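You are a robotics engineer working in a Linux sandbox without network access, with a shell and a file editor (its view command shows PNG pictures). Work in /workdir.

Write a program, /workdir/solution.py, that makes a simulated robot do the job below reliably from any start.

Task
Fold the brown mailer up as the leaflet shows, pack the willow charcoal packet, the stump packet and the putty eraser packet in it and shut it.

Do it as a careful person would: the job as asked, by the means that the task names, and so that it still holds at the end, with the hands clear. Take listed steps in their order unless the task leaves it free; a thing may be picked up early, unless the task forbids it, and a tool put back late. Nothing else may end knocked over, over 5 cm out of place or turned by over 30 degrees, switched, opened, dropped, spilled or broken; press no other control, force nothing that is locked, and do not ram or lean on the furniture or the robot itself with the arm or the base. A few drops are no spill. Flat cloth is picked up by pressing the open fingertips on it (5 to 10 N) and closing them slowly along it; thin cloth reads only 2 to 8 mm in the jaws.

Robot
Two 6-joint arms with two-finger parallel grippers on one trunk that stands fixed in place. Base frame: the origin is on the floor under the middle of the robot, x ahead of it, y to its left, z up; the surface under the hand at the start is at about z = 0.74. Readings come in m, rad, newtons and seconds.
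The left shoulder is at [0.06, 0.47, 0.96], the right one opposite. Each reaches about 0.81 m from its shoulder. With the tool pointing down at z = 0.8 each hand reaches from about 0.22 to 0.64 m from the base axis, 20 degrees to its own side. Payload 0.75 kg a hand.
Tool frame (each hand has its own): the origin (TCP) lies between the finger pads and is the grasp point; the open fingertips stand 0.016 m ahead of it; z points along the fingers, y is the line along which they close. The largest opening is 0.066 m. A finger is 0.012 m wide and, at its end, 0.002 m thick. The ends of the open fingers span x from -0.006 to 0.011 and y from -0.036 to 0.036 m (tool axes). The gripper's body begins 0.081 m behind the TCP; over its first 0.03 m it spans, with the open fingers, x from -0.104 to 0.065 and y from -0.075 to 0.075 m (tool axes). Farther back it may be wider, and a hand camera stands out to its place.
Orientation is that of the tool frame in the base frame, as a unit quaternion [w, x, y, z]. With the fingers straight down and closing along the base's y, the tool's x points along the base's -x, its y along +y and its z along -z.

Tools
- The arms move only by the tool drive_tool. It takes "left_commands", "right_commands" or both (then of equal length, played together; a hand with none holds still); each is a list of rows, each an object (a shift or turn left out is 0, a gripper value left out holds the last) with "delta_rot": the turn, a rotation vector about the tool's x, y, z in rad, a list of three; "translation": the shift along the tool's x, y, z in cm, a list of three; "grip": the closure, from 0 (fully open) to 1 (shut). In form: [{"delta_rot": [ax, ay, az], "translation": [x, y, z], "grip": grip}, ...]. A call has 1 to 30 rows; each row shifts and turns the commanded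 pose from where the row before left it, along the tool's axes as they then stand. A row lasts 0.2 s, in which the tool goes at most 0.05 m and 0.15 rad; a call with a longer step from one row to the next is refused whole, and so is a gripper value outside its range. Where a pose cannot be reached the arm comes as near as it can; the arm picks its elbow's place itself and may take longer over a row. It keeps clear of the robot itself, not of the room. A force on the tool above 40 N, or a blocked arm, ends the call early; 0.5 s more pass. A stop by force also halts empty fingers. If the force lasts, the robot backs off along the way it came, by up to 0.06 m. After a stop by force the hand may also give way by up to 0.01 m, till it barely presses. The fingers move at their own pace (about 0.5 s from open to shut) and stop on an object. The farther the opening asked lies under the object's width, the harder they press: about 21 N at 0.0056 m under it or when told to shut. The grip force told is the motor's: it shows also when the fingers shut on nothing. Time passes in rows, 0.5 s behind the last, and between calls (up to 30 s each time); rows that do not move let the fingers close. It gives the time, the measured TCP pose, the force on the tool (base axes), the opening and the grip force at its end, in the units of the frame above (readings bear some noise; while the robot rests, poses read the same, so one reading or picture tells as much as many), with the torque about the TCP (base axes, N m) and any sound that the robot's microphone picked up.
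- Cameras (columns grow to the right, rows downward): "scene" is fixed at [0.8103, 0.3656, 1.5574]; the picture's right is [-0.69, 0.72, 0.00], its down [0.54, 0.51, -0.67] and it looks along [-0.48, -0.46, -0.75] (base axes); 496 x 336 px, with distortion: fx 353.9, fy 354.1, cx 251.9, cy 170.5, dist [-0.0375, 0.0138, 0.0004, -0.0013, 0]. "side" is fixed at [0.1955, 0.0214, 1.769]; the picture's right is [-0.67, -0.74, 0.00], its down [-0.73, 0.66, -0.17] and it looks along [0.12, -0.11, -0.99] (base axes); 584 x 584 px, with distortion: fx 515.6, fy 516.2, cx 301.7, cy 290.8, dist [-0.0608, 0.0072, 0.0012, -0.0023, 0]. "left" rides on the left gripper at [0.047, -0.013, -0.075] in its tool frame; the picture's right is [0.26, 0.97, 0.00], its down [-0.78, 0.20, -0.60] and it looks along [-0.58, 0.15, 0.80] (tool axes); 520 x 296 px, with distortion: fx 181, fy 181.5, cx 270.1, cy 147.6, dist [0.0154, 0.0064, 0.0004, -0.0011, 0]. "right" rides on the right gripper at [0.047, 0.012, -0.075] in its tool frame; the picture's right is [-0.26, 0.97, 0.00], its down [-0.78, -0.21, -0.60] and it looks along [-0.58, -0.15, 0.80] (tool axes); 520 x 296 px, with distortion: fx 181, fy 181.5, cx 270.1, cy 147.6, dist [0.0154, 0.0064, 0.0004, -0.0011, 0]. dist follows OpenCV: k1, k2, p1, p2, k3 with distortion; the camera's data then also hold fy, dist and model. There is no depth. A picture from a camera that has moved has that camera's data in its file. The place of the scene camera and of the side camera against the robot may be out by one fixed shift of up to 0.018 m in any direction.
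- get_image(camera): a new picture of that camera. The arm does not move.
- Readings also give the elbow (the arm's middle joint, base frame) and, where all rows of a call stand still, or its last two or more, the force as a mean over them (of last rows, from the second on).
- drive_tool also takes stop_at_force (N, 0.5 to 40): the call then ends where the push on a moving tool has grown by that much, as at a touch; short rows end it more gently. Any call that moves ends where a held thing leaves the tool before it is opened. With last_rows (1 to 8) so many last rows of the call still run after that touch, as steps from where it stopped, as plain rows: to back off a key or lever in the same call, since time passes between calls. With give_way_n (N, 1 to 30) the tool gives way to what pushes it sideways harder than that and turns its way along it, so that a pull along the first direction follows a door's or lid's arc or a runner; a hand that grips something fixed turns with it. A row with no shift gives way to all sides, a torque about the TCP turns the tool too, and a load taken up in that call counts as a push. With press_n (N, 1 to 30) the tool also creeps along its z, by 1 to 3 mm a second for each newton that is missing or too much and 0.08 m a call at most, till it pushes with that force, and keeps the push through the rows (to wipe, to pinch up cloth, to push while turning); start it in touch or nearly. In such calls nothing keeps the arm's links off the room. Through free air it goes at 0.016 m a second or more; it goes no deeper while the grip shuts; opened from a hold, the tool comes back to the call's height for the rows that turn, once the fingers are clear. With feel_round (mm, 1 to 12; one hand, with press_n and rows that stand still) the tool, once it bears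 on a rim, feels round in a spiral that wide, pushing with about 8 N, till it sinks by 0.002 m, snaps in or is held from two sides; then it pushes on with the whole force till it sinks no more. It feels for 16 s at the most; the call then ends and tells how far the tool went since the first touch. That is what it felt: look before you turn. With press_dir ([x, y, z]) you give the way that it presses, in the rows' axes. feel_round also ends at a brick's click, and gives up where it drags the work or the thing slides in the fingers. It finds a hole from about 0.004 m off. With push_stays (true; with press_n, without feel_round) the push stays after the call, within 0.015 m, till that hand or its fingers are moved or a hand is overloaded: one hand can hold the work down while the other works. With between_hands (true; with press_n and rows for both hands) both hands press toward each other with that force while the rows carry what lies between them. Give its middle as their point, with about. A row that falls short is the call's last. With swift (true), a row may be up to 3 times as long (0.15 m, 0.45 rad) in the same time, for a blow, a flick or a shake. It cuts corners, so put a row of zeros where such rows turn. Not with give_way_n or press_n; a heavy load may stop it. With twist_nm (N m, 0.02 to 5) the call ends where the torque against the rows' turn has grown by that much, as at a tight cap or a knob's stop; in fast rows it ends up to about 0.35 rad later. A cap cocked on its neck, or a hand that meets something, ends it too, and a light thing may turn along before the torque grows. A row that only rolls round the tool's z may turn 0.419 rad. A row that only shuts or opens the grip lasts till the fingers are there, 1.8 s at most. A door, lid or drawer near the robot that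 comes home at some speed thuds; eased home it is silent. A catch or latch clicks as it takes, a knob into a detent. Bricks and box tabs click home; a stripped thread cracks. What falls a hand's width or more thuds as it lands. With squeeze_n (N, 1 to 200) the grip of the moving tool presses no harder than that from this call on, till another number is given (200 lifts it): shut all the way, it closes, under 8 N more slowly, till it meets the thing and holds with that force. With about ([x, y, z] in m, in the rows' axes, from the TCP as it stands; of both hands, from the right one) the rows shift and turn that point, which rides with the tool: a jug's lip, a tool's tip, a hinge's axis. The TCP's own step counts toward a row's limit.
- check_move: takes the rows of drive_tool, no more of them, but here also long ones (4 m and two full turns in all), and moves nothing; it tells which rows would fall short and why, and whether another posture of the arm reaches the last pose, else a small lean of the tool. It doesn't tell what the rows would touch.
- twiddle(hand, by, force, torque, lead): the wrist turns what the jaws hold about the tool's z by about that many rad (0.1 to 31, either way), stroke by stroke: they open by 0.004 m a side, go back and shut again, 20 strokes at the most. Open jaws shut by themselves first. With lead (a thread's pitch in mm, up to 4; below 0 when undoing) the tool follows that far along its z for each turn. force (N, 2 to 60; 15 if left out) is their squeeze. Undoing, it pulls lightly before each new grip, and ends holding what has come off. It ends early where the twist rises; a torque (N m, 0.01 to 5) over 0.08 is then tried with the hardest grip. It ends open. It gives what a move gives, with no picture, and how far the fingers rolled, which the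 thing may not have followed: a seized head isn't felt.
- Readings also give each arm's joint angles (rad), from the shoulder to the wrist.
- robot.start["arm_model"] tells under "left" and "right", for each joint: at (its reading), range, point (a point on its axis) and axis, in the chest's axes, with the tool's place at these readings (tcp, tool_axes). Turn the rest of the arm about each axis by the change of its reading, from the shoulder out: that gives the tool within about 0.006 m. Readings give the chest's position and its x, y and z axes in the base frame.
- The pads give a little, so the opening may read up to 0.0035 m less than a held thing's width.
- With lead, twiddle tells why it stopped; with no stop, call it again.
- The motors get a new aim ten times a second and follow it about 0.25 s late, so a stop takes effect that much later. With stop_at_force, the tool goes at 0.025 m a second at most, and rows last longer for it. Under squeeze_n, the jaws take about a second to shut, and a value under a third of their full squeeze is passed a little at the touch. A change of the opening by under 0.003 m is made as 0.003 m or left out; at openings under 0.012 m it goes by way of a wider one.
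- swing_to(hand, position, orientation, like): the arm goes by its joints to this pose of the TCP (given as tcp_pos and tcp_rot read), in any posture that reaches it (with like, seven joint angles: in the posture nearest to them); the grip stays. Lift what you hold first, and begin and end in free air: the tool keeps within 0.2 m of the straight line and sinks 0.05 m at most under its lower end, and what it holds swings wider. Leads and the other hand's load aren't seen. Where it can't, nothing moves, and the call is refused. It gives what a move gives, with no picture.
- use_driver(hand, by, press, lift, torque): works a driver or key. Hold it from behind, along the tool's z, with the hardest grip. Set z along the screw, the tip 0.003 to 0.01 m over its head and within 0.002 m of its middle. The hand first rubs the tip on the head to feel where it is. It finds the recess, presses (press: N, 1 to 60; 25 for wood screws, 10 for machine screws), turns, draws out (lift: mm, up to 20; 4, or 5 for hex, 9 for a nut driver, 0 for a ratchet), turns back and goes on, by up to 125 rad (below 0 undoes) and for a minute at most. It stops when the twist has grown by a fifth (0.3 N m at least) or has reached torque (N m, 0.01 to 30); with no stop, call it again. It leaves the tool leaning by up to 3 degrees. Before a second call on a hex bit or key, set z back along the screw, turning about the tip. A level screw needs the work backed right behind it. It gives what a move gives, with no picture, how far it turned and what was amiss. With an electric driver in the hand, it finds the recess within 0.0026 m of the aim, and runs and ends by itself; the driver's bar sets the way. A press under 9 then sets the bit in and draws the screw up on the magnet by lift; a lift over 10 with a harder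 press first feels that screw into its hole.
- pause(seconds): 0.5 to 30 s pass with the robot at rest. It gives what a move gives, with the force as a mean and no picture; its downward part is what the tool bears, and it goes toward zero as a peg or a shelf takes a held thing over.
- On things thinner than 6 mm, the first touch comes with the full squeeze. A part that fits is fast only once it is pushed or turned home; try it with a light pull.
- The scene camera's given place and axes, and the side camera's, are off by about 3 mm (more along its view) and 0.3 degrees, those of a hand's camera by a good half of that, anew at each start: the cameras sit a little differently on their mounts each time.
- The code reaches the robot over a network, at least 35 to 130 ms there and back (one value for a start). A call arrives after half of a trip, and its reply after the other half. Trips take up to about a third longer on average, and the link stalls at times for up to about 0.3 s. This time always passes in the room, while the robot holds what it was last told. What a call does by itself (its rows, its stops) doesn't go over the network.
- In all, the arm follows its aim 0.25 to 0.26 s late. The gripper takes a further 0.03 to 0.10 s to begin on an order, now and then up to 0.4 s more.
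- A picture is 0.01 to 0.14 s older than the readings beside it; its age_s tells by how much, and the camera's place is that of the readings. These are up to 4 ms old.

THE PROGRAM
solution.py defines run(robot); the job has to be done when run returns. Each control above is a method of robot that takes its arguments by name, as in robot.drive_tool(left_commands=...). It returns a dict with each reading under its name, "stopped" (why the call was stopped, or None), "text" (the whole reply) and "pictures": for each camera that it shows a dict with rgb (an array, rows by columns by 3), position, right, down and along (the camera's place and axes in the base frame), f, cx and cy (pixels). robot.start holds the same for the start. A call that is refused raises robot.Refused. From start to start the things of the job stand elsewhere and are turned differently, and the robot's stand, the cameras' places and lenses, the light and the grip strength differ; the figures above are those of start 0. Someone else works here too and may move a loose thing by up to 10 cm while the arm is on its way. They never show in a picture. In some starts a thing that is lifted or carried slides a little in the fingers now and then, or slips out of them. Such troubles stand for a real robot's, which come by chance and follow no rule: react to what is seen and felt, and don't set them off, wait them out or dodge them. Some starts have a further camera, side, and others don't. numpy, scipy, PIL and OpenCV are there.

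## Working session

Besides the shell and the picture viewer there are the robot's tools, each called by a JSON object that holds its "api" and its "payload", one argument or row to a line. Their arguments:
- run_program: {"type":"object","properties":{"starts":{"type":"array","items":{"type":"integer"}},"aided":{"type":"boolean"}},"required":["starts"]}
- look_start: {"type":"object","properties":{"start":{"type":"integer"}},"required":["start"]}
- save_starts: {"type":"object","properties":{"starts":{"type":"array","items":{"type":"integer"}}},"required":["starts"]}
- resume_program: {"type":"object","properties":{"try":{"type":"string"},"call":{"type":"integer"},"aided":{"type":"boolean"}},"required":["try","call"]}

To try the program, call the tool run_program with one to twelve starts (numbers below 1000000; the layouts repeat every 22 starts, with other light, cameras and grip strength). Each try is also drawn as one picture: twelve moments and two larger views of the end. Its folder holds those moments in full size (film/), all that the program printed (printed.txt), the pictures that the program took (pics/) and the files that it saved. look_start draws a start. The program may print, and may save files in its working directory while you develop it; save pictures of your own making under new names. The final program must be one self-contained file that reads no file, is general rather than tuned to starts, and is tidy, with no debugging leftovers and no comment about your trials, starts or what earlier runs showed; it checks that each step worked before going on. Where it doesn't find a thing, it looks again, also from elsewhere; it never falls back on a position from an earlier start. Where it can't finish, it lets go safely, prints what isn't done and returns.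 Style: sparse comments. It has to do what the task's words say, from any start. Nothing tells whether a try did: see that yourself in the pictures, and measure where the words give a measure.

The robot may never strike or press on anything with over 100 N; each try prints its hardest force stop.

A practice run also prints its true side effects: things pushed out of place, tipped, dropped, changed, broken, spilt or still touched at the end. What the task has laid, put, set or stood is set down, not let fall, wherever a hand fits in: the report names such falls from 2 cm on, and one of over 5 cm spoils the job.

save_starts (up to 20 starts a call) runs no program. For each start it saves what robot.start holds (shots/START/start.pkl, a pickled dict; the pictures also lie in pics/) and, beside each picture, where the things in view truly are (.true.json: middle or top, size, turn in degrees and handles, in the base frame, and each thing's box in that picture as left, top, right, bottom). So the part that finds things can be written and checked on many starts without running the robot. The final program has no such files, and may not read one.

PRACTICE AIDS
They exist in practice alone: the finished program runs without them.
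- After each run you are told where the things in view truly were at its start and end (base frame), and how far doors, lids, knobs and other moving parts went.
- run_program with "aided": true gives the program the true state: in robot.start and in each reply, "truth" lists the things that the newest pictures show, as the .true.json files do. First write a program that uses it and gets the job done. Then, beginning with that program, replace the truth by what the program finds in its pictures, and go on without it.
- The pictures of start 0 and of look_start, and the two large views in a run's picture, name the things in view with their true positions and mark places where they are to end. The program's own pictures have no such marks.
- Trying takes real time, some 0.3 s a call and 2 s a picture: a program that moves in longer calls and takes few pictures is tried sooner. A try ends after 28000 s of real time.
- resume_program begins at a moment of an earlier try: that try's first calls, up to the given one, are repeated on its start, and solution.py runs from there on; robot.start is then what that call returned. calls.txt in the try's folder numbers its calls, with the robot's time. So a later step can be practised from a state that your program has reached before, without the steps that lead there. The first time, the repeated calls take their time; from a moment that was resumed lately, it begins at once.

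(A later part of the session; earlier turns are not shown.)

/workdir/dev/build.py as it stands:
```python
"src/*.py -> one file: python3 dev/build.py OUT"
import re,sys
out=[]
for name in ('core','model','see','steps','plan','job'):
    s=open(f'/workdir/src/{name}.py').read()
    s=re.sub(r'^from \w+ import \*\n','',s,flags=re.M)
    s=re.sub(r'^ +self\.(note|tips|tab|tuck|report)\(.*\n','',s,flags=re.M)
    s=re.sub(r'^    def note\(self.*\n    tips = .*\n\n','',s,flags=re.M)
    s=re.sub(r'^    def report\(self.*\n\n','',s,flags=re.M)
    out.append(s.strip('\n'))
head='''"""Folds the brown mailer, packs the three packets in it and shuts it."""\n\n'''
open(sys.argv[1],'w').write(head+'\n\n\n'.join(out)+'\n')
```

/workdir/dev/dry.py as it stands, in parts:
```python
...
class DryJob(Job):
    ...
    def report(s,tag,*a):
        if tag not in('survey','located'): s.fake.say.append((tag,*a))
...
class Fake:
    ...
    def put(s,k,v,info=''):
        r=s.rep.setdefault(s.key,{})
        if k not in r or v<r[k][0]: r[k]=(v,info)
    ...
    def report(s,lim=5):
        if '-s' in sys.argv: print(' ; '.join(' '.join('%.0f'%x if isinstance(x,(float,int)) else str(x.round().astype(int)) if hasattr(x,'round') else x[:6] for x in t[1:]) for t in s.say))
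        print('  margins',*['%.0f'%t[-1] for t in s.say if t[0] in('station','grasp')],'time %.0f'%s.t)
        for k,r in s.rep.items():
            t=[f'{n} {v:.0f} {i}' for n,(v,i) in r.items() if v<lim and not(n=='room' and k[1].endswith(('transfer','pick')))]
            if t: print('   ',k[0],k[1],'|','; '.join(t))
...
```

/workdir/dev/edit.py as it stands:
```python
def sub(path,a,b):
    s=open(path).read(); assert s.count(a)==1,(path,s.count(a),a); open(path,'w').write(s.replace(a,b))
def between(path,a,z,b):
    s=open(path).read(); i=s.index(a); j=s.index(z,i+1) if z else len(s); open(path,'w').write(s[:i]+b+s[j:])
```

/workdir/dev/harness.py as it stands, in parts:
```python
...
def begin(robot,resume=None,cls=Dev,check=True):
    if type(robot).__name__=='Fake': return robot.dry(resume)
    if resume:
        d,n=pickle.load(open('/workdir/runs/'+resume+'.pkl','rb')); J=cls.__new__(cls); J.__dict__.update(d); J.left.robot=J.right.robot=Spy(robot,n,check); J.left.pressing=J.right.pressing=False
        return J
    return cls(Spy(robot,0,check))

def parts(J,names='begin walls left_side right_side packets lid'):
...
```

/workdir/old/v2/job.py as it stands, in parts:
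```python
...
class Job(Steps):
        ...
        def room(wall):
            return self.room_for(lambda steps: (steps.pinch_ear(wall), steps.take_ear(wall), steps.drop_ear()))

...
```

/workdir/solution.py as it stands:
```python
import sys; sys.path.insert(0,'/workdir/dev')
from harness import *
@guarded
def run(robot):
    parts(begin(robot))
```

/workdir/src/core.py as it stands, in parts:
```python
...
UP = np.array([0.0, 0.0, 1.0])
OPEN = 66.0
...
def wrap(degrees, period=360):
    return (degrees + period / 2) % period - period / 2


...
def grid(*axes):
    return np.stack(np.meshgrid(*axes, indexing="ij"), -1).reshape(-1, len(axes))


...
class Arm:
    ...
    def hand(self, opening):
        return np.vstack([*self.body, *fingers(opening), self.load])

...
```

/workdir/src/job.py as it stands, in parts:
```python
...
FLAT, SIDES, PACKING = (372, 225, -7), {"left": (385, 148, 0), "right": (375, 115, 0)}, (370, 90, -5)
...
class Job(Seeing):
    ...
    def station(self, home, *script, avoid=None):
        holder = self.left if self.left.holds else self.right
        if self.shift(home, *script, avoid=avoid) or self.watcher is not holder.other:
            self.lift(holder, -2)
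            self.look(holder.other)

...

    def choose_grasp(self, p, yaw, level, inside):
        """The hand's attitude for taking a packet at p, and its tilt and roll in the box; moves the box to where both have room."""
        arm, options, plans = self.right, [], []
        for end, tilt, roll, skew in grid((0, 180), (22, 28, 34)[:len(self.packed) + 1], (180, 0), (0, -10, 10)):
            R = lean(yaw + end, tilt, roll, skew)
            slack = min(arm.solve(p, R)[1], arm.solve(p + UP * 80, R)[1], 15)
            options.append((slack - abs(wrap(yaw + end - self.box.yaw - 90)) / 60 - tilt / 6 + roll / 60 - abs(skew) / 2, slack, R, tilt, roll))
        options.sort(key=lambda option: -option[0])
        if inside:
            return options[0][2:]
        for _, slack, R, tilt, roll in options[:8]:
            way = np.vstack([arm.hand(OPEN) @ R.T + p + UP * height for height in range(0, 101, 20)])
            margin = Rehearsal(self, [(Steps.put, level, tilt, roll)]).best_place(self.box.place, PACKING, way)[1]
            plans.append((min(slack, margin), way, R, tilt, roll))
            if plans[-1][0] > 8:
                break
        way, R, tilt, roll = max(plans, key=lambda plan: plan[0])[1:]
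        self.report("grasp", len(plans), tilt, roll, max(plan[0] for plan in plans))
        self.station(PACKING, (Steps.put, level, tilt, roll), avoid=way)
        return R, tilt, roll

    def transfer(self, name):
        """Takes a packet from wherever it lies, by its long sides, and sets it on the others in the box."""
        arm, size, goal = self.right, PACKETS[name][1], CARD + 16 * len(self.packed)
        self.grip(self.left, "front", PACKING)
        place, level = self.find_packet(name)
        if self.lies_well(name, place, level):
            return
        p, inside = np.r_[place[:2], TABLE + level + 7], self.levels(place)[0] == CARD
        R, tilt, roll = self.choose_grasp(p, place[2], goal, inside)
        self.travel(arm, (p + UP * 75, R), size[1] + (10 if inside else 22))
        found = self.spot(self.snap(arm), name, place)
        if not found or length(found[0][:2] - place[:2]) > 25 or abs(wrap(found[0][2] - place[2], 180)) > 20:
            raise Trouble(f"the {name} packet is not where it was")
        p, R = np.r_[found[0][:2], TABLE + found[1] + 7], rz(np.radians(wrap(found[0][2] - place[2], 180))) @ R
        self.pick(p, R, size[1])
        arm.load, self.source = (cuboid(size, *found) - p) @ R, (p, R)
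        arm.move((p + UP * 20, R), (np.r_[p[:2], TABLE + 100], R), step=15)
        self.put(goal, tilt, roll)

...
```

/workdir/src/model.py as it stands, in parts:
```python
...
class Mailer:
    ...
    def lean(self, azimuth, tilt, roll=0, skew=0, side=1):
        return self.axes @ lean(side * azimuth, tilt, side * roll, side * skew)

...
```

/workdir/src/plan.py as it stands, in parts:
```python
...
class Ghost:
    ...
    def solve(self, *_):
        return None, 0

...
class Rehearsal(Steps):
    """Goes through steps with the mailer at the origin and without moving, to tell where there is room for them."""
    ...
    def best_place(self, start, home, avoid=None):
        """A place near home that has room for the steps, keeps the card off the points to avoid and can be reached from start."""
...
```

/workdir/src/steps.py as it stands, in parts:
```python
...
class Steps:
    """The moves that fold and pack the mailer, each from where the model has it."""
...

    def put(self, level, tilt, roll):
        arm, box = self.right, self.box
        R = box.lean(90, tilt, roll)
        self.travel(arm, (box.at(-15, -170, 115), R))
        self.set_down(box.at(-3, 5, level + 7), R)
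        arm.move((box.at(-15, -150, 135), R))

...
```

```bash
cd /workdir && cat > /tmp/t.py <<'EOF'
import sys; sys.path.insert(0,'/workdir/dev')
from harness import *
def cg(self, p, yaw, level, inside):
    arm, options, plans = self.right, [], []
    for end, tilt, roll, skew in grid((0, 180), (14, 22, 28, 34)[:len(self.packed) + 2], (180, 0), (0, -10, 10)):
        R = lean(yaw + end, tilt, roll, skew)
        slack = min(arm.solve(p, R)[1], arm.solve(p + UP * 80, R)[1], 15)
        if slack>3 and len(self.packed)<2:
            way = np.vstack([arm.hand(OPEN) @ R.T + p + UP * height for height in range(0, 101, 20)])
            pl,m=Rehearsal(self, [(Steps.put, level, tilt, roll)]).best_place(self.box.place, PACKING, way)
            print('   ',len(self.packed),end,tilt,roll,skew,round(slack),pl,round(m))
    return old(self,p,yaw,level,inside)
old=Job.choose_grasp; Job.choose_grasp=cg
def run(robot): parts(begin(robot))
EOF
python3 dev/dry.py 10,20 /tmp/t.py | grep -v " 0 -\?1\?0 [0-9]* \[" | head -70
```

```text
start 10    0 0 14 180 0 4 [348. 112.   0.] -13
    0 0 14 180 10 15 [334.  94.  14.] -1
    0 0 22 180 0 15 [334. 130.   7.] -1
    0 0 22 180 10 15 [334. 130.   0.] 4
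    1 0 14 180 0 15 [320.  94.  -7.] 14
    1 0 14 180 -10 15 [320.  94.   0.] 12
    1 0 14 180 10 15 [334.  76.  -7.] 17
    1 0 22 180 0 15 [320. 112.  -7.] 16
    1 0 22 180 -10 15 [320. 112.  -7.] 13
    1 0 22 180 10 15 [320. 112.  -7.] 16
    1 0 28 180 0 15 [320. 112.  -7.] 19
    1 0 28 180 -10 15 [320. 112.  -7.] 12
    1 0 28 180 10 15 [320. 112.  -7.] 20
    1 180 14 180 0 12 [348.  76.  -7.] 18
    1 180 14 180 -10 15 [348.  76.  -7.] 18
    1 180 22 180 -10 15 [320. 112.  -7.] 16
    1 180 28 180 -10 10 [320. 112.  -7.] 20
  margins 16 21 16 16 15 16 16 14 22 22 26 10 10 15 16 15 16 14 time 957
    packing the willow charcoal packet transfer/put/set_down | hand 1 [-3.  5. 32.]
start 20    0 0 14 180 0 13 [362.  58.   0.] 15
    0 0 14 180 -10 11 [362.  58.   0.] 15
    0 0 14 180 10 15 [362.  58.   0.] 15
    0 180 14 180 10 13 [362.  58.   0.] 15
    0 180 22 180 -10 7 [376.  94.  -7.] 18
    0 180 22 180 10 15 [376.  94.  -7.] 18
    0 0 14 180 0 13 [362.  58.   0.] 15
    0 0 14 180 -10 11 [362.  58.   0.] 15
    0 0 14 180 10 15 [362.  58.   0.] 15
    0 180 14 180 10 13 [362.  58.   0.] 15
    0 180 22 180 -10 7 [376.  94.  -7.] 18
    0 180 22 180 10 15 [376.  94.  -7.] 18
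    1 0 14 180 0 13 [362.  76.   0.] 3
    1 0 14 180 -10 15 [362.  76.   0.] 11
    1 0 14 180 10 11 [348.  94.   0.] 1
    1 180 14 180 -10 13 [362.  76.   0.] 11
    1 180 22 180 -10 15 [376.  94.  -7.] 18
    1 180 22 180 10 7 [376.  76.  -7.] 18
    1 180 28 180 0 5 [376.  76.  -7.] 18
    1 180 28 180 -10 15 [376.  76.  -7.] 15
    1 180 28 180 10 10 [376.  76.  -7.] 18
    1 0 14 180 0 13 [362.  76.   0.] 3
    1 0 14 180 -10 15 [362.  76.   0.] 11
    1 0 14 180 10 11 [348.  94.   0.] 1
    1 180 14 180 -10 13 [362.  76.   0.] 11
    1 180 22 180 -10 15 [376.  94.  -7.] 18
    1 180 22 180 10 7 [376.  76.  -7.] 18
    1 180 28 180 0 5 [376.  76.  -7.] 18
    1 180 28 180 -10 15 [376.  76.  -7.] 15
    1 180 28 180 10 10 [376.  76.  -7.] 18
  margins 15 14 16 16 15 8 13 16 13 15 15 15 18 15 15 14 14 8 time 958
    packing the willow charcoal packet transfer/put/set_down | hand 1 [-3.  5. 32.]
    packing the stump packet transfer/put/set_down | hand 2 [-3.  5. 31.]
```

```bash
cd /workdir && python3 - <<'EOF'
import sys; sys.path.insert(0,'/workdir/dev')
from edit import *
S='/workdir/src/steps.py'; J='/workdir/src/job.py'
sub(S,'''    def put(self, level, tilt, roll):
        arm, box = self.right, self.box
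        R = box.lean(90, tilt, roll)''','''    def put(self, level, tilt):
        arm, box = self.right, self.box
        R = box.lean(90, tilt, 180)''')
between(J,'    def choose_grasp','    def transfer','''    def choose_grasp(self, p, yaw, level, inside):
        """The hand's attitude for taking a packet at p, and its tilt in the box; moves the box to where both have room."""
        arm, options, plans = self.right, [], []
        for end, tilt, skew in grid((0, 180), (22, 28, 34)[:len(self.packed) + 1], (0, -10, 10)):
            R = lean(yaw + end, tilt, 180, skew)
            slack = min(arm.solve(p, R)[1], arm.solve(p + UP * 80, R)[1], 15)
            options.append((slack - abs(wrap(yaw + end - self.box.yaw - 90)) / 60 - tilt / 6 - abs(skew) / 2, slack, R, tilt))
        options.sort(key=lambda option: -option[0])
        if inside:
            return options[0][2:]
        for _, slack, R, tilt in options[:6]:
            way = np.vstack([arm.hand(OPEN) @ R.T + p + UP * height for height in range(0, 101, 20)])
            margin = Rehearsal(self, [(Steps.put, level, tilt)]).best_place(self.box.place, PACKING, way)[1]
            plans.append((min(slack, margin), way, R, tilt))
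            if plans[-1][0] > 8:
                break
        way, R, tilt = max(plans, key=lambda plan: plan[0])[1:]
        self.report("grasp", len(plans), tilt, max(plan[0] for plan in plans))
        self.station(PACKING, (Steps.put, level, tilt), avoid=way)
        return R, tilt

''')
sub(J,'R, tilt, roll = self.choose_grasp','R, tilt = self.choose_grasp')
sub(J,'self.put(goal, tilt, roll)','self.put(goal, tilt)')
EOF
python3 dev/dry.py 10,20,13,18,1 ; python3 dev/build.py /tmp/sol.py; python3 -m pyflakes /tmp/sol.py 2>&1 | head; wc /tmp/sol.py; grep -n "self\.\(note\|tips\|tab\|tuck\|report\)" /tmp/sol.py
```

```text
start 10  margins 16 21 16 16 15 16 16 14 22 22 26 4 4 15 17 15 17 14 time 970
start 20  margins 15 14 16 16 15 8 13 16 13 15 15 15 18 15 18 14 14 8 time 981
start 13  margins 15 14 16 16 15 15 14 14 14 17 27 15 18 14 14 12 12 13 time 992
start 18  margins 16 21 11 18 16 4 7 10 10 9 17 15 17 15 16 15 16 7 time 979
    rolling in the left wall action/at_side/roll_side | room 5 [190. 230. 830.]
    rolling in the left wall achieve/action/let_go | room 3 [349. -67. 776.]
start 1  margins 16 21 16 18 17 11 11 20 17 17 27 15 18 15 18 15 18 11 time 958
python3.13: No module named pyflakes
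 1606  9410 75874 /tmp/sol.py
```

```bash
cd /workdir && cat > /tmp/full.py <<'EOF'
import sys; sys.path.insert(0,'/workdir/dev')
from harness import *
@guarded
def run(robot): parts(begin(robot,check=False))
EOF
cp /tmp/full.py dev/full.py; cp /tmp/full.py solution.py
```

```text
(no output)
```

{"api": "run_program", "payload": {
  "starts": [18,1],
  "aided": true
}}

```text
start 18: the program ran to its end; ended at 826 s after 404 calls; force stops 1, the hardest at 40 N; side effects: none; picture: runs/087_start18/film.png
truly, at the start (base frame, m): brown mailer middle [0.331, 0.278, 0.741], turned -97.0 degrees; willow charcoal packet middle [0.351, -0.181, 0.766], turned 149.0 degrees; brown mailer inside top [0.335, 0.278, 0.743], turned -97.0 degrees; stump packet middle [0.395, -0.108, 0.766], turned 149.0 degrees; putty eraser packet middle [0.439, -0.035, 0.766], turned 149.0 degrees; goods board middle [0.395, -0.108, 0.749], turned 149.0 degrees; brown mailer right inner wall middle [0.307, 0.091, 0.741], turned to -0.0 degrees (shut 90.0, open 0.0); brown mailer right wall top middle [0.311, 0.125, 0.741], turned to -0.0 degrees (shut 90.0, open 0.0); brown mailer right outer wall middle [0.316, 0.159, 0.741], turned to -0.0 degrees (shut 90.0, open 0.0); brown mailer right back ear middle [0.398, 0.161, 0.741], turned to 0.0 degrees (shut 90.0, open 0.0); brown mailer right lid wing middle [0.481, 0.158, 0.741], turned to 0.0 degrees (shut 90.0, open 0.0); brown mailer back wall middle [0.414, 0.268, 0.741], turned to -0.0 degrees (shut 90.0, open 0.0); brown mailer right front ear middle [0.236, 0.182, 0.741], turned to -0.0 degrees (shut 90.0, open 0.0); brown mailer front wall middle [0.249, 0.289, 0.741], turned to 0.0 degrees (shut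 90.0, open 0.0); brown mailer left outer wall middle [0.346, 0.397, 0.741], turned to -0.0 degrees (shut 90.0, open 0.0); brown mailer lid middle [0.494, 0.257, 0.741], turned to -0.0 degrees (shut 90.0, open 0.0)
truly, at the end (base frame, m): brown mailer middle [0.332, 0.166, 0.742], turned -98.0 degrees; willow charcoal packet middle [0.352, -0.182, 0.766], turned 149.0 degrees; brown mailer inside top [0.336, 0.166, 0.743], turned -98.0 degrees; stump packet middle [0.396, -0.109, 0.766], turned 149.0 degrees; putty eraser packet middle [0.439, -0.036, 0.766], turned 149.0 degrees; brown mailer left lid wing middle [0.401, 0.257, 0.854], turned to 0.1 degrees (shut 90.0, open 0.0); brown mailer left wall top middle [0.344, 0.25, 0.804], turned to 95.0 degrees (shut 90.0, open 0.0); brown mailer left front ear middle [0.315, 0.254, 0.772], turned to 89.4 degrees (shut 90.0, open 0.0); brown mailer left outer wall middle [0.345, 0.254, 0.773], turned to 89.6 degrees (shut 90.0, open 0.0); brown mailer left inner wall middle [0.344, 0.247, 0.773], turned to 84.4 degrees (shut 90.0, open 0.0); brown mailer left back ear middle [0.374, 0.246, 0.772], turned to 89.4 degrees (shut 90.0, open 0.0); brown mailer tuck flap middle [0.389, 0.158, 0.932], turned to -0.0 degrees (shut 90.0, open 0.0); brown mailer lid middle [0.387, 0.158, 0.854], turned to -0.2 degrees (shut 90.0, open 0.0); brown mailer front wall middle [0.281, 0.173, 0.773], turned to 89.7 degrees (shut 90.0, open 0.0)
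truly, parts that move: brown mailer right inner wall turns from 90 (shut) to 0 (open) degrees: -0 at the start, -1.9 to 4.8 on the way, -0.3 at the end; brown mailer right wall top turns from 90 (shut) to 0 (open) degrees: -0 at the start, -0.1 to 40.3 on the way, 34.3 at the end; brown mailer right outer wall turns from 90 (shut) to 0 (open) degrees: -0 at the start, -11.7 to 6.8 on the way, 0.4 at the end; brown mailer right back ear turns from 90 (shut) to 0 (open) degrees: 0 at the start, -11.9 to 143.3 on the way, 75.3 at the end; brown mailer right lid wing turns from 90 (shut) to 0 (open) degrees: 0 at the start, 0 to 0.4 on the way, 0.3 at the end; brown mailer back wall turns from 90 (shut) to 0 (open) degrees: -0 at the start, -0 to 143.5 on the way, 88.3 at the end; brown mailer right front ear turns from 90 (shut) to 0 (open) degrees: -0 at the start, -21 to 147.2 on the way, 87.8 at the end; brown mailer front wall turns from 90 (shut) to 0 (open) degrees: 0 at the start, 0 to 145.6 on the way, 89.7 at the end
folding the right outer panel: the right arm was held up: stopped in row 6 (right hand): the force on the tool passed its limit at 40 N (the readings are from after the stop); the commanded pose is now the measured one

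start 1: the program ran to its end; ended at 1112 s after 560 calls; force stops 0; side effects: none; picture: runs/087_start1/film.png
truly, at the start (base frame, m): brown mailer middle [0.321, 0.181, 0.741], turned -93.0 degrees; willow charcoal packet middle [0.428, -0.164, 0.766], turned 99.0 degrees; brown mailer inside top [0.325, 0.181, 0.743], turned -93.0 degrees; stump packet middle [0.512, -0.15, 0.766], turned 99.0 degrees; putty eraser packet middle [0.595, -0.137, 0.766], turned 99.0 degrees; brown mailer back wall middle [0.404, 0.177, 0.741], turned to -0.0 degrees (shut 90.0, open 0.0); brown mailer lid middle [0.485, 0.173, 0.741], turned to -0.0 degrees (shut 90.0, open 0.0); brown mailer right back ear middle [0.397, 0.07, 0.741], turned to 0.0 degrees (shut 90.0, open 0.0); brown mailer left back ear middle [0.407, 0.284, 0.741], turned to 0.0 degrees (shut 90.0, open 0.0); brown mailer right outer wall middle [0.315, 0.061, 0.741], turned to -0.0 degrees (shut 90.0, open 0.0); brown mailer left outer wall middle [0.327, 0.301, 0.741], turned to -0.0 degrees (shut 90.0, open 0.0); brown mailer right lid wing middle [0.48, 0.073, 0.741], turned to 0.0 degrees (shut 90.0, open 0.0); brown mailer front wall middle [0.238, 0.185, 0.741], turned to 0.0 degrees (shut 90.0, open 0.0); brown mailer left lid wing middle [0.49, 0.273, 0.741], turned to 0.0 degrees (shut 90.0, open 0.0); brown mailer right wall top middle [0.314, 0.026, 0.741], turned to -0.0 degrees (shut 90.0, open 0.0); brown mailer left wall top middle [0.328, 0.336, 0.741], turned to -0.0 degrees (shut 90.0, open 0.0)
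truly, at the end (base frame, m): brown mailer middle [0.381, 0.099, 0.741], turned -103.0 degrees; willow charcoal packet middle [0.376, 0.106, 0.751], turned 78.0 degrees; brown mailer inside top [0.385, 0.098, 0.743], turned -103.0 degrees; stump packet middle [0.375, 0.107, 0.767], turned 76.0 degrees; putty eraser packet middle [0.375, 0.105, 0.783], turned 78.0 degrees; brown mailer left wall top middle [0.399, 0.182, 0.804], turned to 94.7 degrees (shut 90.0, open 0.0); brown mailer left front ear middle [0.371, 0.189, 0.772], turned to 89.4 degrees (shut 90.0, open 0.0)
truly, parts that move: brown mailer back wall turns from 90 (shut) to 0 (open) degrees: -0 at the start, -0 to 143.3 on the way, 91.2 at the end; brown mailer lid turns from 90 (shut) to 0 (open) degrees: -0 at the start, -78.1 to 91.5 on the way, 91.5 at the end; brown mailer right back ear turns from 90 (shut) to 0 (open) degrees: 0 at the start, -11.4 to 165.2 on the way, 89.5 at the end; brown mailer left back ear turns from 90 (shut) to 0 (open) degrees: 0 at the start, -25.1 to 146.2 on the way, 89.5 at the end; brown mailer right outer wall turns from 90 (shut) to 0 (open) degrees: -0 at the start, -5.2 to 90.5 on the way, 89.6 at the end; brown mailer left outer wall turns from 90 (shut) to 0 (open) degrees: -0 at the start, -0 to 90.5 on the way, 89.6 at the end; brown mailer right lid wing turns from 90 (shut) to 0 (open) degrees: 0 at the start, -0.3 to 172 on the way, 103.3 at the end; brown mailer front wall turns from 90 (shut) to 0 (open) degrees: 0 at the start, 0 to 145.2 on the way, 89.2 at the end
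folding the right back ear panel: the right arm cannot reach [476.  80. 770.]
packing the willow charcoal packet: the willow charcoal packet is not where it was
```

```bash
cd /workdir; ls -d runs/* | tail -2; for d in $(ls -d runs/*_start* | tail -2); do stat -c '%y %n' $d/v0*.pkl | sed -n '1p;$p'; done
```

```text
runs/087_start1
runs/087_start18
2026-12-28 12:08:42.594470472 +0000 runs/087_start1/v0003.pkl
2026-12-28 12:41:27.954767397 +0000 runs/087_start1/v0557.pkl
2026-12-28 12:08:41.839858963 +0000 runs/087_start18/v0003.pkl
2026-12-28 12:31:13.996720940 +0000 runs/087_start18/v0393.pkl
```

```bash
cd /workdir; cat runs/087_start18/log.txt | cut -c1-230
```

```text
CAL  0.86 0.87 0.82 0.82 0.82 0.82 0.85 0.81 0.80 0.82 0.82 0.78 0.82 0.85 box [322.2 283.1  -6.8] left [ 0.9 -0.   0.1 -1.6  2.6  1.2] [-0.3  4.8  1.5] right [-1.  -0.6  0.2  5.1 -0.3  3. ] [ 0.3 -4.8 -0.1]
true [331.  278.3  -7.3]
board [ 391.6 -106.5  149.2] 0.63
board [ 390.8 -105.7  149.3] 0.94
SAVED begin call 39
    squeezed #45 (324 283 -7.7)  tips [ 75.3 132.9   1.3] [75.3 80.1  3.8] w 52.8 err [ 3.1 -1.8  5.6] F [-10.2, 2.8, 19.4]
    turned #47 (325 283 -7.8) Lbe=12 tips [ 73.8 103.2  32.3] [74.2 86.9  9. ] w 28.5 err [-0.4 -0.3 -0. ] F [-8.5, 7.2, 6.1]
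look l #51 t108 (326 279 -7.8) Lbe=10 ag 0.82 | z 1 tilt 0 err [ 0.2 -0.6  0.2] 
    squeezed #58 (327 280 -8.2)  tips [ 76.8 131.7   1.6] [76.5 78.4  3.7] w 53.4 err [ 2.  -1.8  5.9] F [-7.2, 0.7, 21.0]
    turned #60 (327 277 -8.7) Lbe=70 tips [ 76.4 109.6  41.1] [76.7 85.7  6.9] w 41.7 err [1.2 0.4 3.5] F [-9.2, 7.7, 12.2]
look l #64 t132 (327 270 -8.7) Lbe=30 ag 0.83 | z 1 tilt 0 err [ 0.4 -1.1  0.2] 
    astride #69 (326 271 -8.9) Lbe=33 tips [ 79.4 118.    5.2] [ 79.5 101.2  22. ] w 23.7 err [-0.7 -0.9 -1.1] F [4.0, 0.5, 3.0]
    ear held #72 (327 272 -8.7) Lbe=44 | l at [ 79.3 103.3  21.8] err [-0.3  0.2  0.6] w 1.8
station [348. 220. -21.] 14.74
look l #79 t158 (346 221 -20.7) back=33 Lbe=33 ag 0.71 | z -0 tilt 0 err [0.2 0.4 0. ] 
    astride #85 (346 221 -20.7) back=32 Lbe=33 tips [70.7 99.6 36.2] [ 80.  113.5  21.5] w 22.2 err [ 0.1  0.7 -1.4] F [-0.4, 0.9, 4.2]
    ear held #88 (345 223 -21.7) Lbe=39 | l at [ 74.  102.9  33.1] err [ 1.1 -0.3  0.3] w 1.8
    over #91 (342 222 -22.2) back=144 Lbe=-24 Rbe=-12 | l at [ 30.6 107.4  32. ] err [3.8 0.8 5.8] w 2.4
look l #96 t192 (338 229 -24.2) back=72 Lbe=4 ag 0.75 | z -0 tilt 0 err [-0.2 -0.2  0.1] 
    squeezed #103 (339 230 -24.5) back=72 Lbe=4 tips [-78.4 133.3   1.2] [-77.6  79.9   3.7] w 53.4 err [-1.1  1.3  3.4] F [-6.3, 3.9, 25.9]
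    turned #105 (339 228 -23.8) Lfe=19 tips [-79.2 106.9  34.3] [-79.6  89.9  10. ] w 29.7 err [-2.  -0.2 -0.9] F [-3.2, 6.5, 5.3]
look l #109 t216 (339 226 -23.4) Lfe=18 ag 0.73 | z 1 tilt 0 err [0.2 0.1 0.1] 
    astride #114 (338 226 -23.4)  tips [-78.4 126.1   3.3] [-78.2 110.4  19. ] w 22.2 err [-0.4  1.8  0.7] F [1.6, 5.2, 11.4]
    ear held #117 (336 221 -25.6) Lfe=43 | l at [-78.  109.7  24.4] err [3.  2.8 3.2] w 2.1
station [376. 220. -21.] 27.09
look l #123 t238 (366 210 -25.0) front=18 Lfe=21 ag 0.73 | z -0 tilt 0 err [ 0.1  0.5 -0.1] 
    astride #128 (366 209 -24.9) front=18 back=69 Lfe=21 tips [-87.2 119.2   8.8] [-82.2 104.1  23.8] w 21.9 err [-1.4 -0.2 -1.7] F [-5.9, 0.9, 5.9]
    ear held #131 (380 212 -20.6) front=12 Lfe=44 | l at [-82.4 102.3  27.5] err [ 2.1  1.8 -0.1] w 1.8
    over #135 (379 203 -19.8) front=146 Lfe=-23 Rfe=-21 | l at [-27.7 107.2  28.9] err [ 2.3 -1.7  2.7] w 2.1
look l #140 t295 (357 202 -30.6) front=86 Lfe=-2 ag 0.74 | z -0 tilt 0 err [ 0.6 -0.1  0.2] 
SAVED walls call 141
station [362. 238. -14.] 7.63
look l #149 t307 (362 240 -14.2) ag 0.82 | z 1 tilt 0 err [ 0.2 -0.6 -0.1] Rfe+3
look l #153 t310 (360 240 -13.8) ag 0.81 | z 1 tilt 0 err [-1.1  0.6 -0. ] Rfe+3 Rbe-4
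    ear #160 (357 242 -12.8) front=77 back=66 Lfe=151 Rfe=-9 Rbe=-2 | l at [-27.5  54.3  22.5] err [1.1 0.4 2.6] w 0.0 | r at [-58.1 -51.6  49.8] err [-3.4 -0.   4.1] w 1.8
look l #168 t374 (361 239 -13.5) Lfe=89 ag 0.79 | z -0 tilt 0 err [ 0.5 -0.8  0.1] Rfe+3
station [320. 256. -14.] 14.31
look l #177 t385 (322 256 -14.2) ag 0.81 | z 1 tilt 0 err [ 0.5 -0.6 -0. ] 
    ear #183 (320 257 -13.6) front=87 Lfe=90 Lbe=152 | l at [37.  55.1 23.3] err [-3.   1.  -0.4] w 0.0 | r at [ 69.4 -70.6  40.3] err [0.3 1.  0.8] w 1.8
look l #188 t414 (320 257 -13.5) Lbe=76 ag 0.80 | z 1 tilt 0 err [-0.1 -0.   0.1] 
station [320.3 257.3 -13.5] 13.20
    before #194 (319 255 -13.6)  tips [-24.6 242.    7.1] [-24.4 209.5  36.4] w 43.8 err [ 0.  0. -0.] F [-7.3, -1.2, 6.8]
    side up #198 (319 256 -13.5) Lbe=90 Louter=90 Ltop=8 Linner=6 | l at [-25.1  63.3 124.9] err [-0.7  1.4 -0.5] w 44.1 | r at [ 69.2 -70.5  41.1] err [-0.3 -0.5 -0.4] w 1.8
look l #204 t440 (318 256 -13.7) Louter=37 ag 0.77 | z 2 tilt 1 err [-0.5 -2.5  0.1] 
station [320. 130. -14.] 2.80
look l #209 t448 (323 131 -14.6) ag 0.74 | z 1 tilt 0 err [ 0.1 -0.7  0.1] 
    down #216 [90.1 98.9 44.1] tab [43.0, 12.1] w 48.0 at [-5.4 67.   8.6] f/b 87 89 tilt 0 
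    down #218 [89.9 98.6 43.9] tab [42.59, 12.63] w 48.3 at [-5.7 67.   8.7] f/b 87 89 tilt 0 
    shut #222 [ 90.   70.8 109.3] tab [81.94, 2.6] w 8.4 at [-5.3 86.   9.5] f/b 87 89 tilt 0 
  call 224 ['heard: click']
    tilted #225 [ 90.4  79.6 100.7] tab [81.9, 1.54] w 11.4 at [-5.6 87.2  8.8] f/b 87 90 tilt 0 
    open #227 [89.6 79.6 99.6] tab [80.67, 1.65] w 23.7 at [-6.3 86.2  8.6] f/b 88 90 tilt 0 
    pressed #231 [90.4 89.9 89.5] tab [80.79, 0.31] w 5.7 at [-3.5 82.4 67.6] f/b 90 90 tilt 0 
look l #236 t489 (326 132 -15.0) ag 0.76 | z -0 tilt 0 err [ 0.4  0.1 -0.1] Ltop+4
SAVED left_side call 237
board [ 391.8 -106.9  149.4] 0.52
board [ 390.5 -105.5  149.8] 0.82
station [418. 220. -28.] 6.25
look r #250 t516 (423 218 -29.5) ag 0.76 | z 1 tilt 0 err [ 3.  -0.5 -0.6] 
    ear #256 (423 218 -28.6) front=91 back=90 Ltop=95 Linner=84 Rbe=143 | l at [-50.1  44.   50.6] err [ 5.5 -4.5  6.2] w 2.4 | r at [ 24.1 -55.3  15.3] err [-5.2  0.8 -0.6] w 0.0
look r #260 t566 (426 218 -29.1) Rbe=84 ag 0.78 | z -0 tilt 0 err [ 2.7 -0.5 -0.5] 
station [348. 220.  -7.] 3.36
look r #265 t573 (349 225 -6.2) ag 0.81 | z 1 tilt 0 err [ 1.7 -0.4 -0.5] 
    ear #271 (347 225 -5.7) Rfe=147 Rbe=86 | l at [-50.2  44.   50.4] err [6.7 0.3 6. ] w 2.4 | r at [-22.1 -57.8  10.2] err [ 5.9 -3.2 -5.7] w 0.0
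look r #275 t623 (349 224 -6.1) Rfe=85 ag 0.80 | z 1 tilt 0 err [ 2.  -0.6 -0.5] 
station [320. 184.  -7.] 8.52
look r #280 t628 (320 186 -6.5) ag 0.80 | z 1 tilt 0 err [ 2.  -0.4 -0.5] 
    before #286 (310 186 -7.0)  tips [ -12.8 -206.    35.8] [ -12.7 -238.3    6.7] w 43.5 err [-0.3 -0.6 -0.5] F [1.3, 0.9, 4.3]
    side up #290 (313 184 -6.2) Rfe=88 Rbe=74 | l at [-50.8  44.4  50.9] err [ 1.  -0.9  4.6] w 2.4 | r at [-20.3 -57.3 123. ] err [-1.8 -0.4 -2.4] w 43.5
located 2 0.48 1.06
located 3 0.55 1.02
look r #299 t660 (316 181 -6.5) Router=9 ag 0.55 | z 1 tilt 0 err [ 1.6 -2.6 -0.4] Rbe+8
station [316.3 180.6  -6.5] 8.91
    before #305 (308 185 -7.6) Rtop=17 tips [ -12.9 -210.1   36.5] [ -11.9 -242.3    7.2] w 43.5 err [-0.7  0.5  0.1] F [-4.5, -7.3, 5.2]
    side up #309 (312 183 -6.9)  | l at [-50.9  44.1  50.7] err [ 0.8 -2.1  4.3] w 2.4 | r at [-23.6 -61.1 123.8] err [-3.2  0.5 -1.5] w 43.5
located 2 0.54 1.00
located 3 0.53 1.05
look r #318 t694 (316 180 -7.0) Router=10 ag 0.53 | z 1 tilt 0 err [ 1.5 -1.9 -0.6] Rbe+4
station [316.3 179.6  -7. ] 8.40
    before #324 (309 188 -7.0) Router=-11 Rtop=36 tips [ -17.4 -215.2   35.2] [ -17.5 -247.5    6.1] w 43.5 err [-1.1 -0.8 -1.1] F [-3.5, -7.0, 7.4]
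  call 325 ['stopped in row 6 (right hand): the force on the tool passed its limit at 40 N (the readings are from after the stop); the commanded pose is now the measured one']
TROUBLE #325 folding the right outer panel | Trouble('the right arm was held up: stopped in row 6 (right hand): the force on the tool passed its limit at 40 N (the readings are from after the stop); the commanded pose is now the m
look r #335 t719 (321 196 -8.2) Router=2 ag 0.59 | z 1 tilt 0 err [ 2.9 -2.2 -1.1] 
station [320.9 195.8  -8.2] 6.76
look r #343 t727 (332 204 -1.9) ag 0.68 | z 1 tilt 0 err [ 1.5 -1.4 -0.7] 
    before #349 (320 201 -9.1) Router=-7 Rtop=21 tips [   9.6 -202.7   36.5] [  13.7 -235.1    7. ] w 44.1 err [-2.5  0.3  0. ] F [-2.2, -4.0, 4.9]
    side up #353 (324 201 -8.2)  | l at [-51.   42.5  49.5] err [ 0.9 -2.3  3.1] w 2.1 | r at [-13.1 -59.1 124.7] err [-2.1 -1.3 -0.7] w 44.1
look r #358 t752 (328 200 -9.2) Router=11 ag 0.60 | z 3 tilt 2 err [ 3.  -0.5 -1.5] 
station [320. 166.  -7.] 7.93
look r #363 t756 (320 167 -6.3) ag 0.58 | z 3 tilt 2 err [ 1.6 -1.  -1.3] 
    before #369 (313 168 -6.2)  tips [ -17.9 -207.    36.7] [ -18.  -239.8    7.2] w 44.1 err [-0.5 -0.1  0.2] F [-3.0, -5.1, 6.0]
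    side up #373 (316 167 -5.5)  | l at [-51.2  43.   49.4] err [ 1.  -2.2  3. ] w 2.4 | r at [-22.2 -57.8 127.1] err [-0.4  1.6  1.7] w 44.1
look r #378 t781 (320 166 -6.8) Router=21 ag 0.60 | z 3 tilt 2 err [ 3.1 -1.1 -1.6] 
station [320.5 165.7  -6.8] 9.49
    before #384 (312 167 -6.8)  tips [ -16.6 -206.3   36.3] [ -16.9 -239.1    6.8] w 44.1 err [-0.8  0.4 -0.2] F [-2.3, -5.5, 5.8]
    side up #388 (315 168 -5.9)  | l at [-51.1  42.4  49.6] err [-0.  -1.8  3.2] w 2.4 | r at [-23.1 -59.4 125.6] err [-2.9  1.3  0.3] w 44.1
look r #393 t806 (320 165 -7.1) Router=21 ag 0.60 | z 3 tilt 1 err [ 2.4 -1.  -1.8] 
TROUBLE #394 folding the right outer panel | Trouble('it did not work in several tries') ['right_side:434', 'crease:233', 'achieve:230']
```

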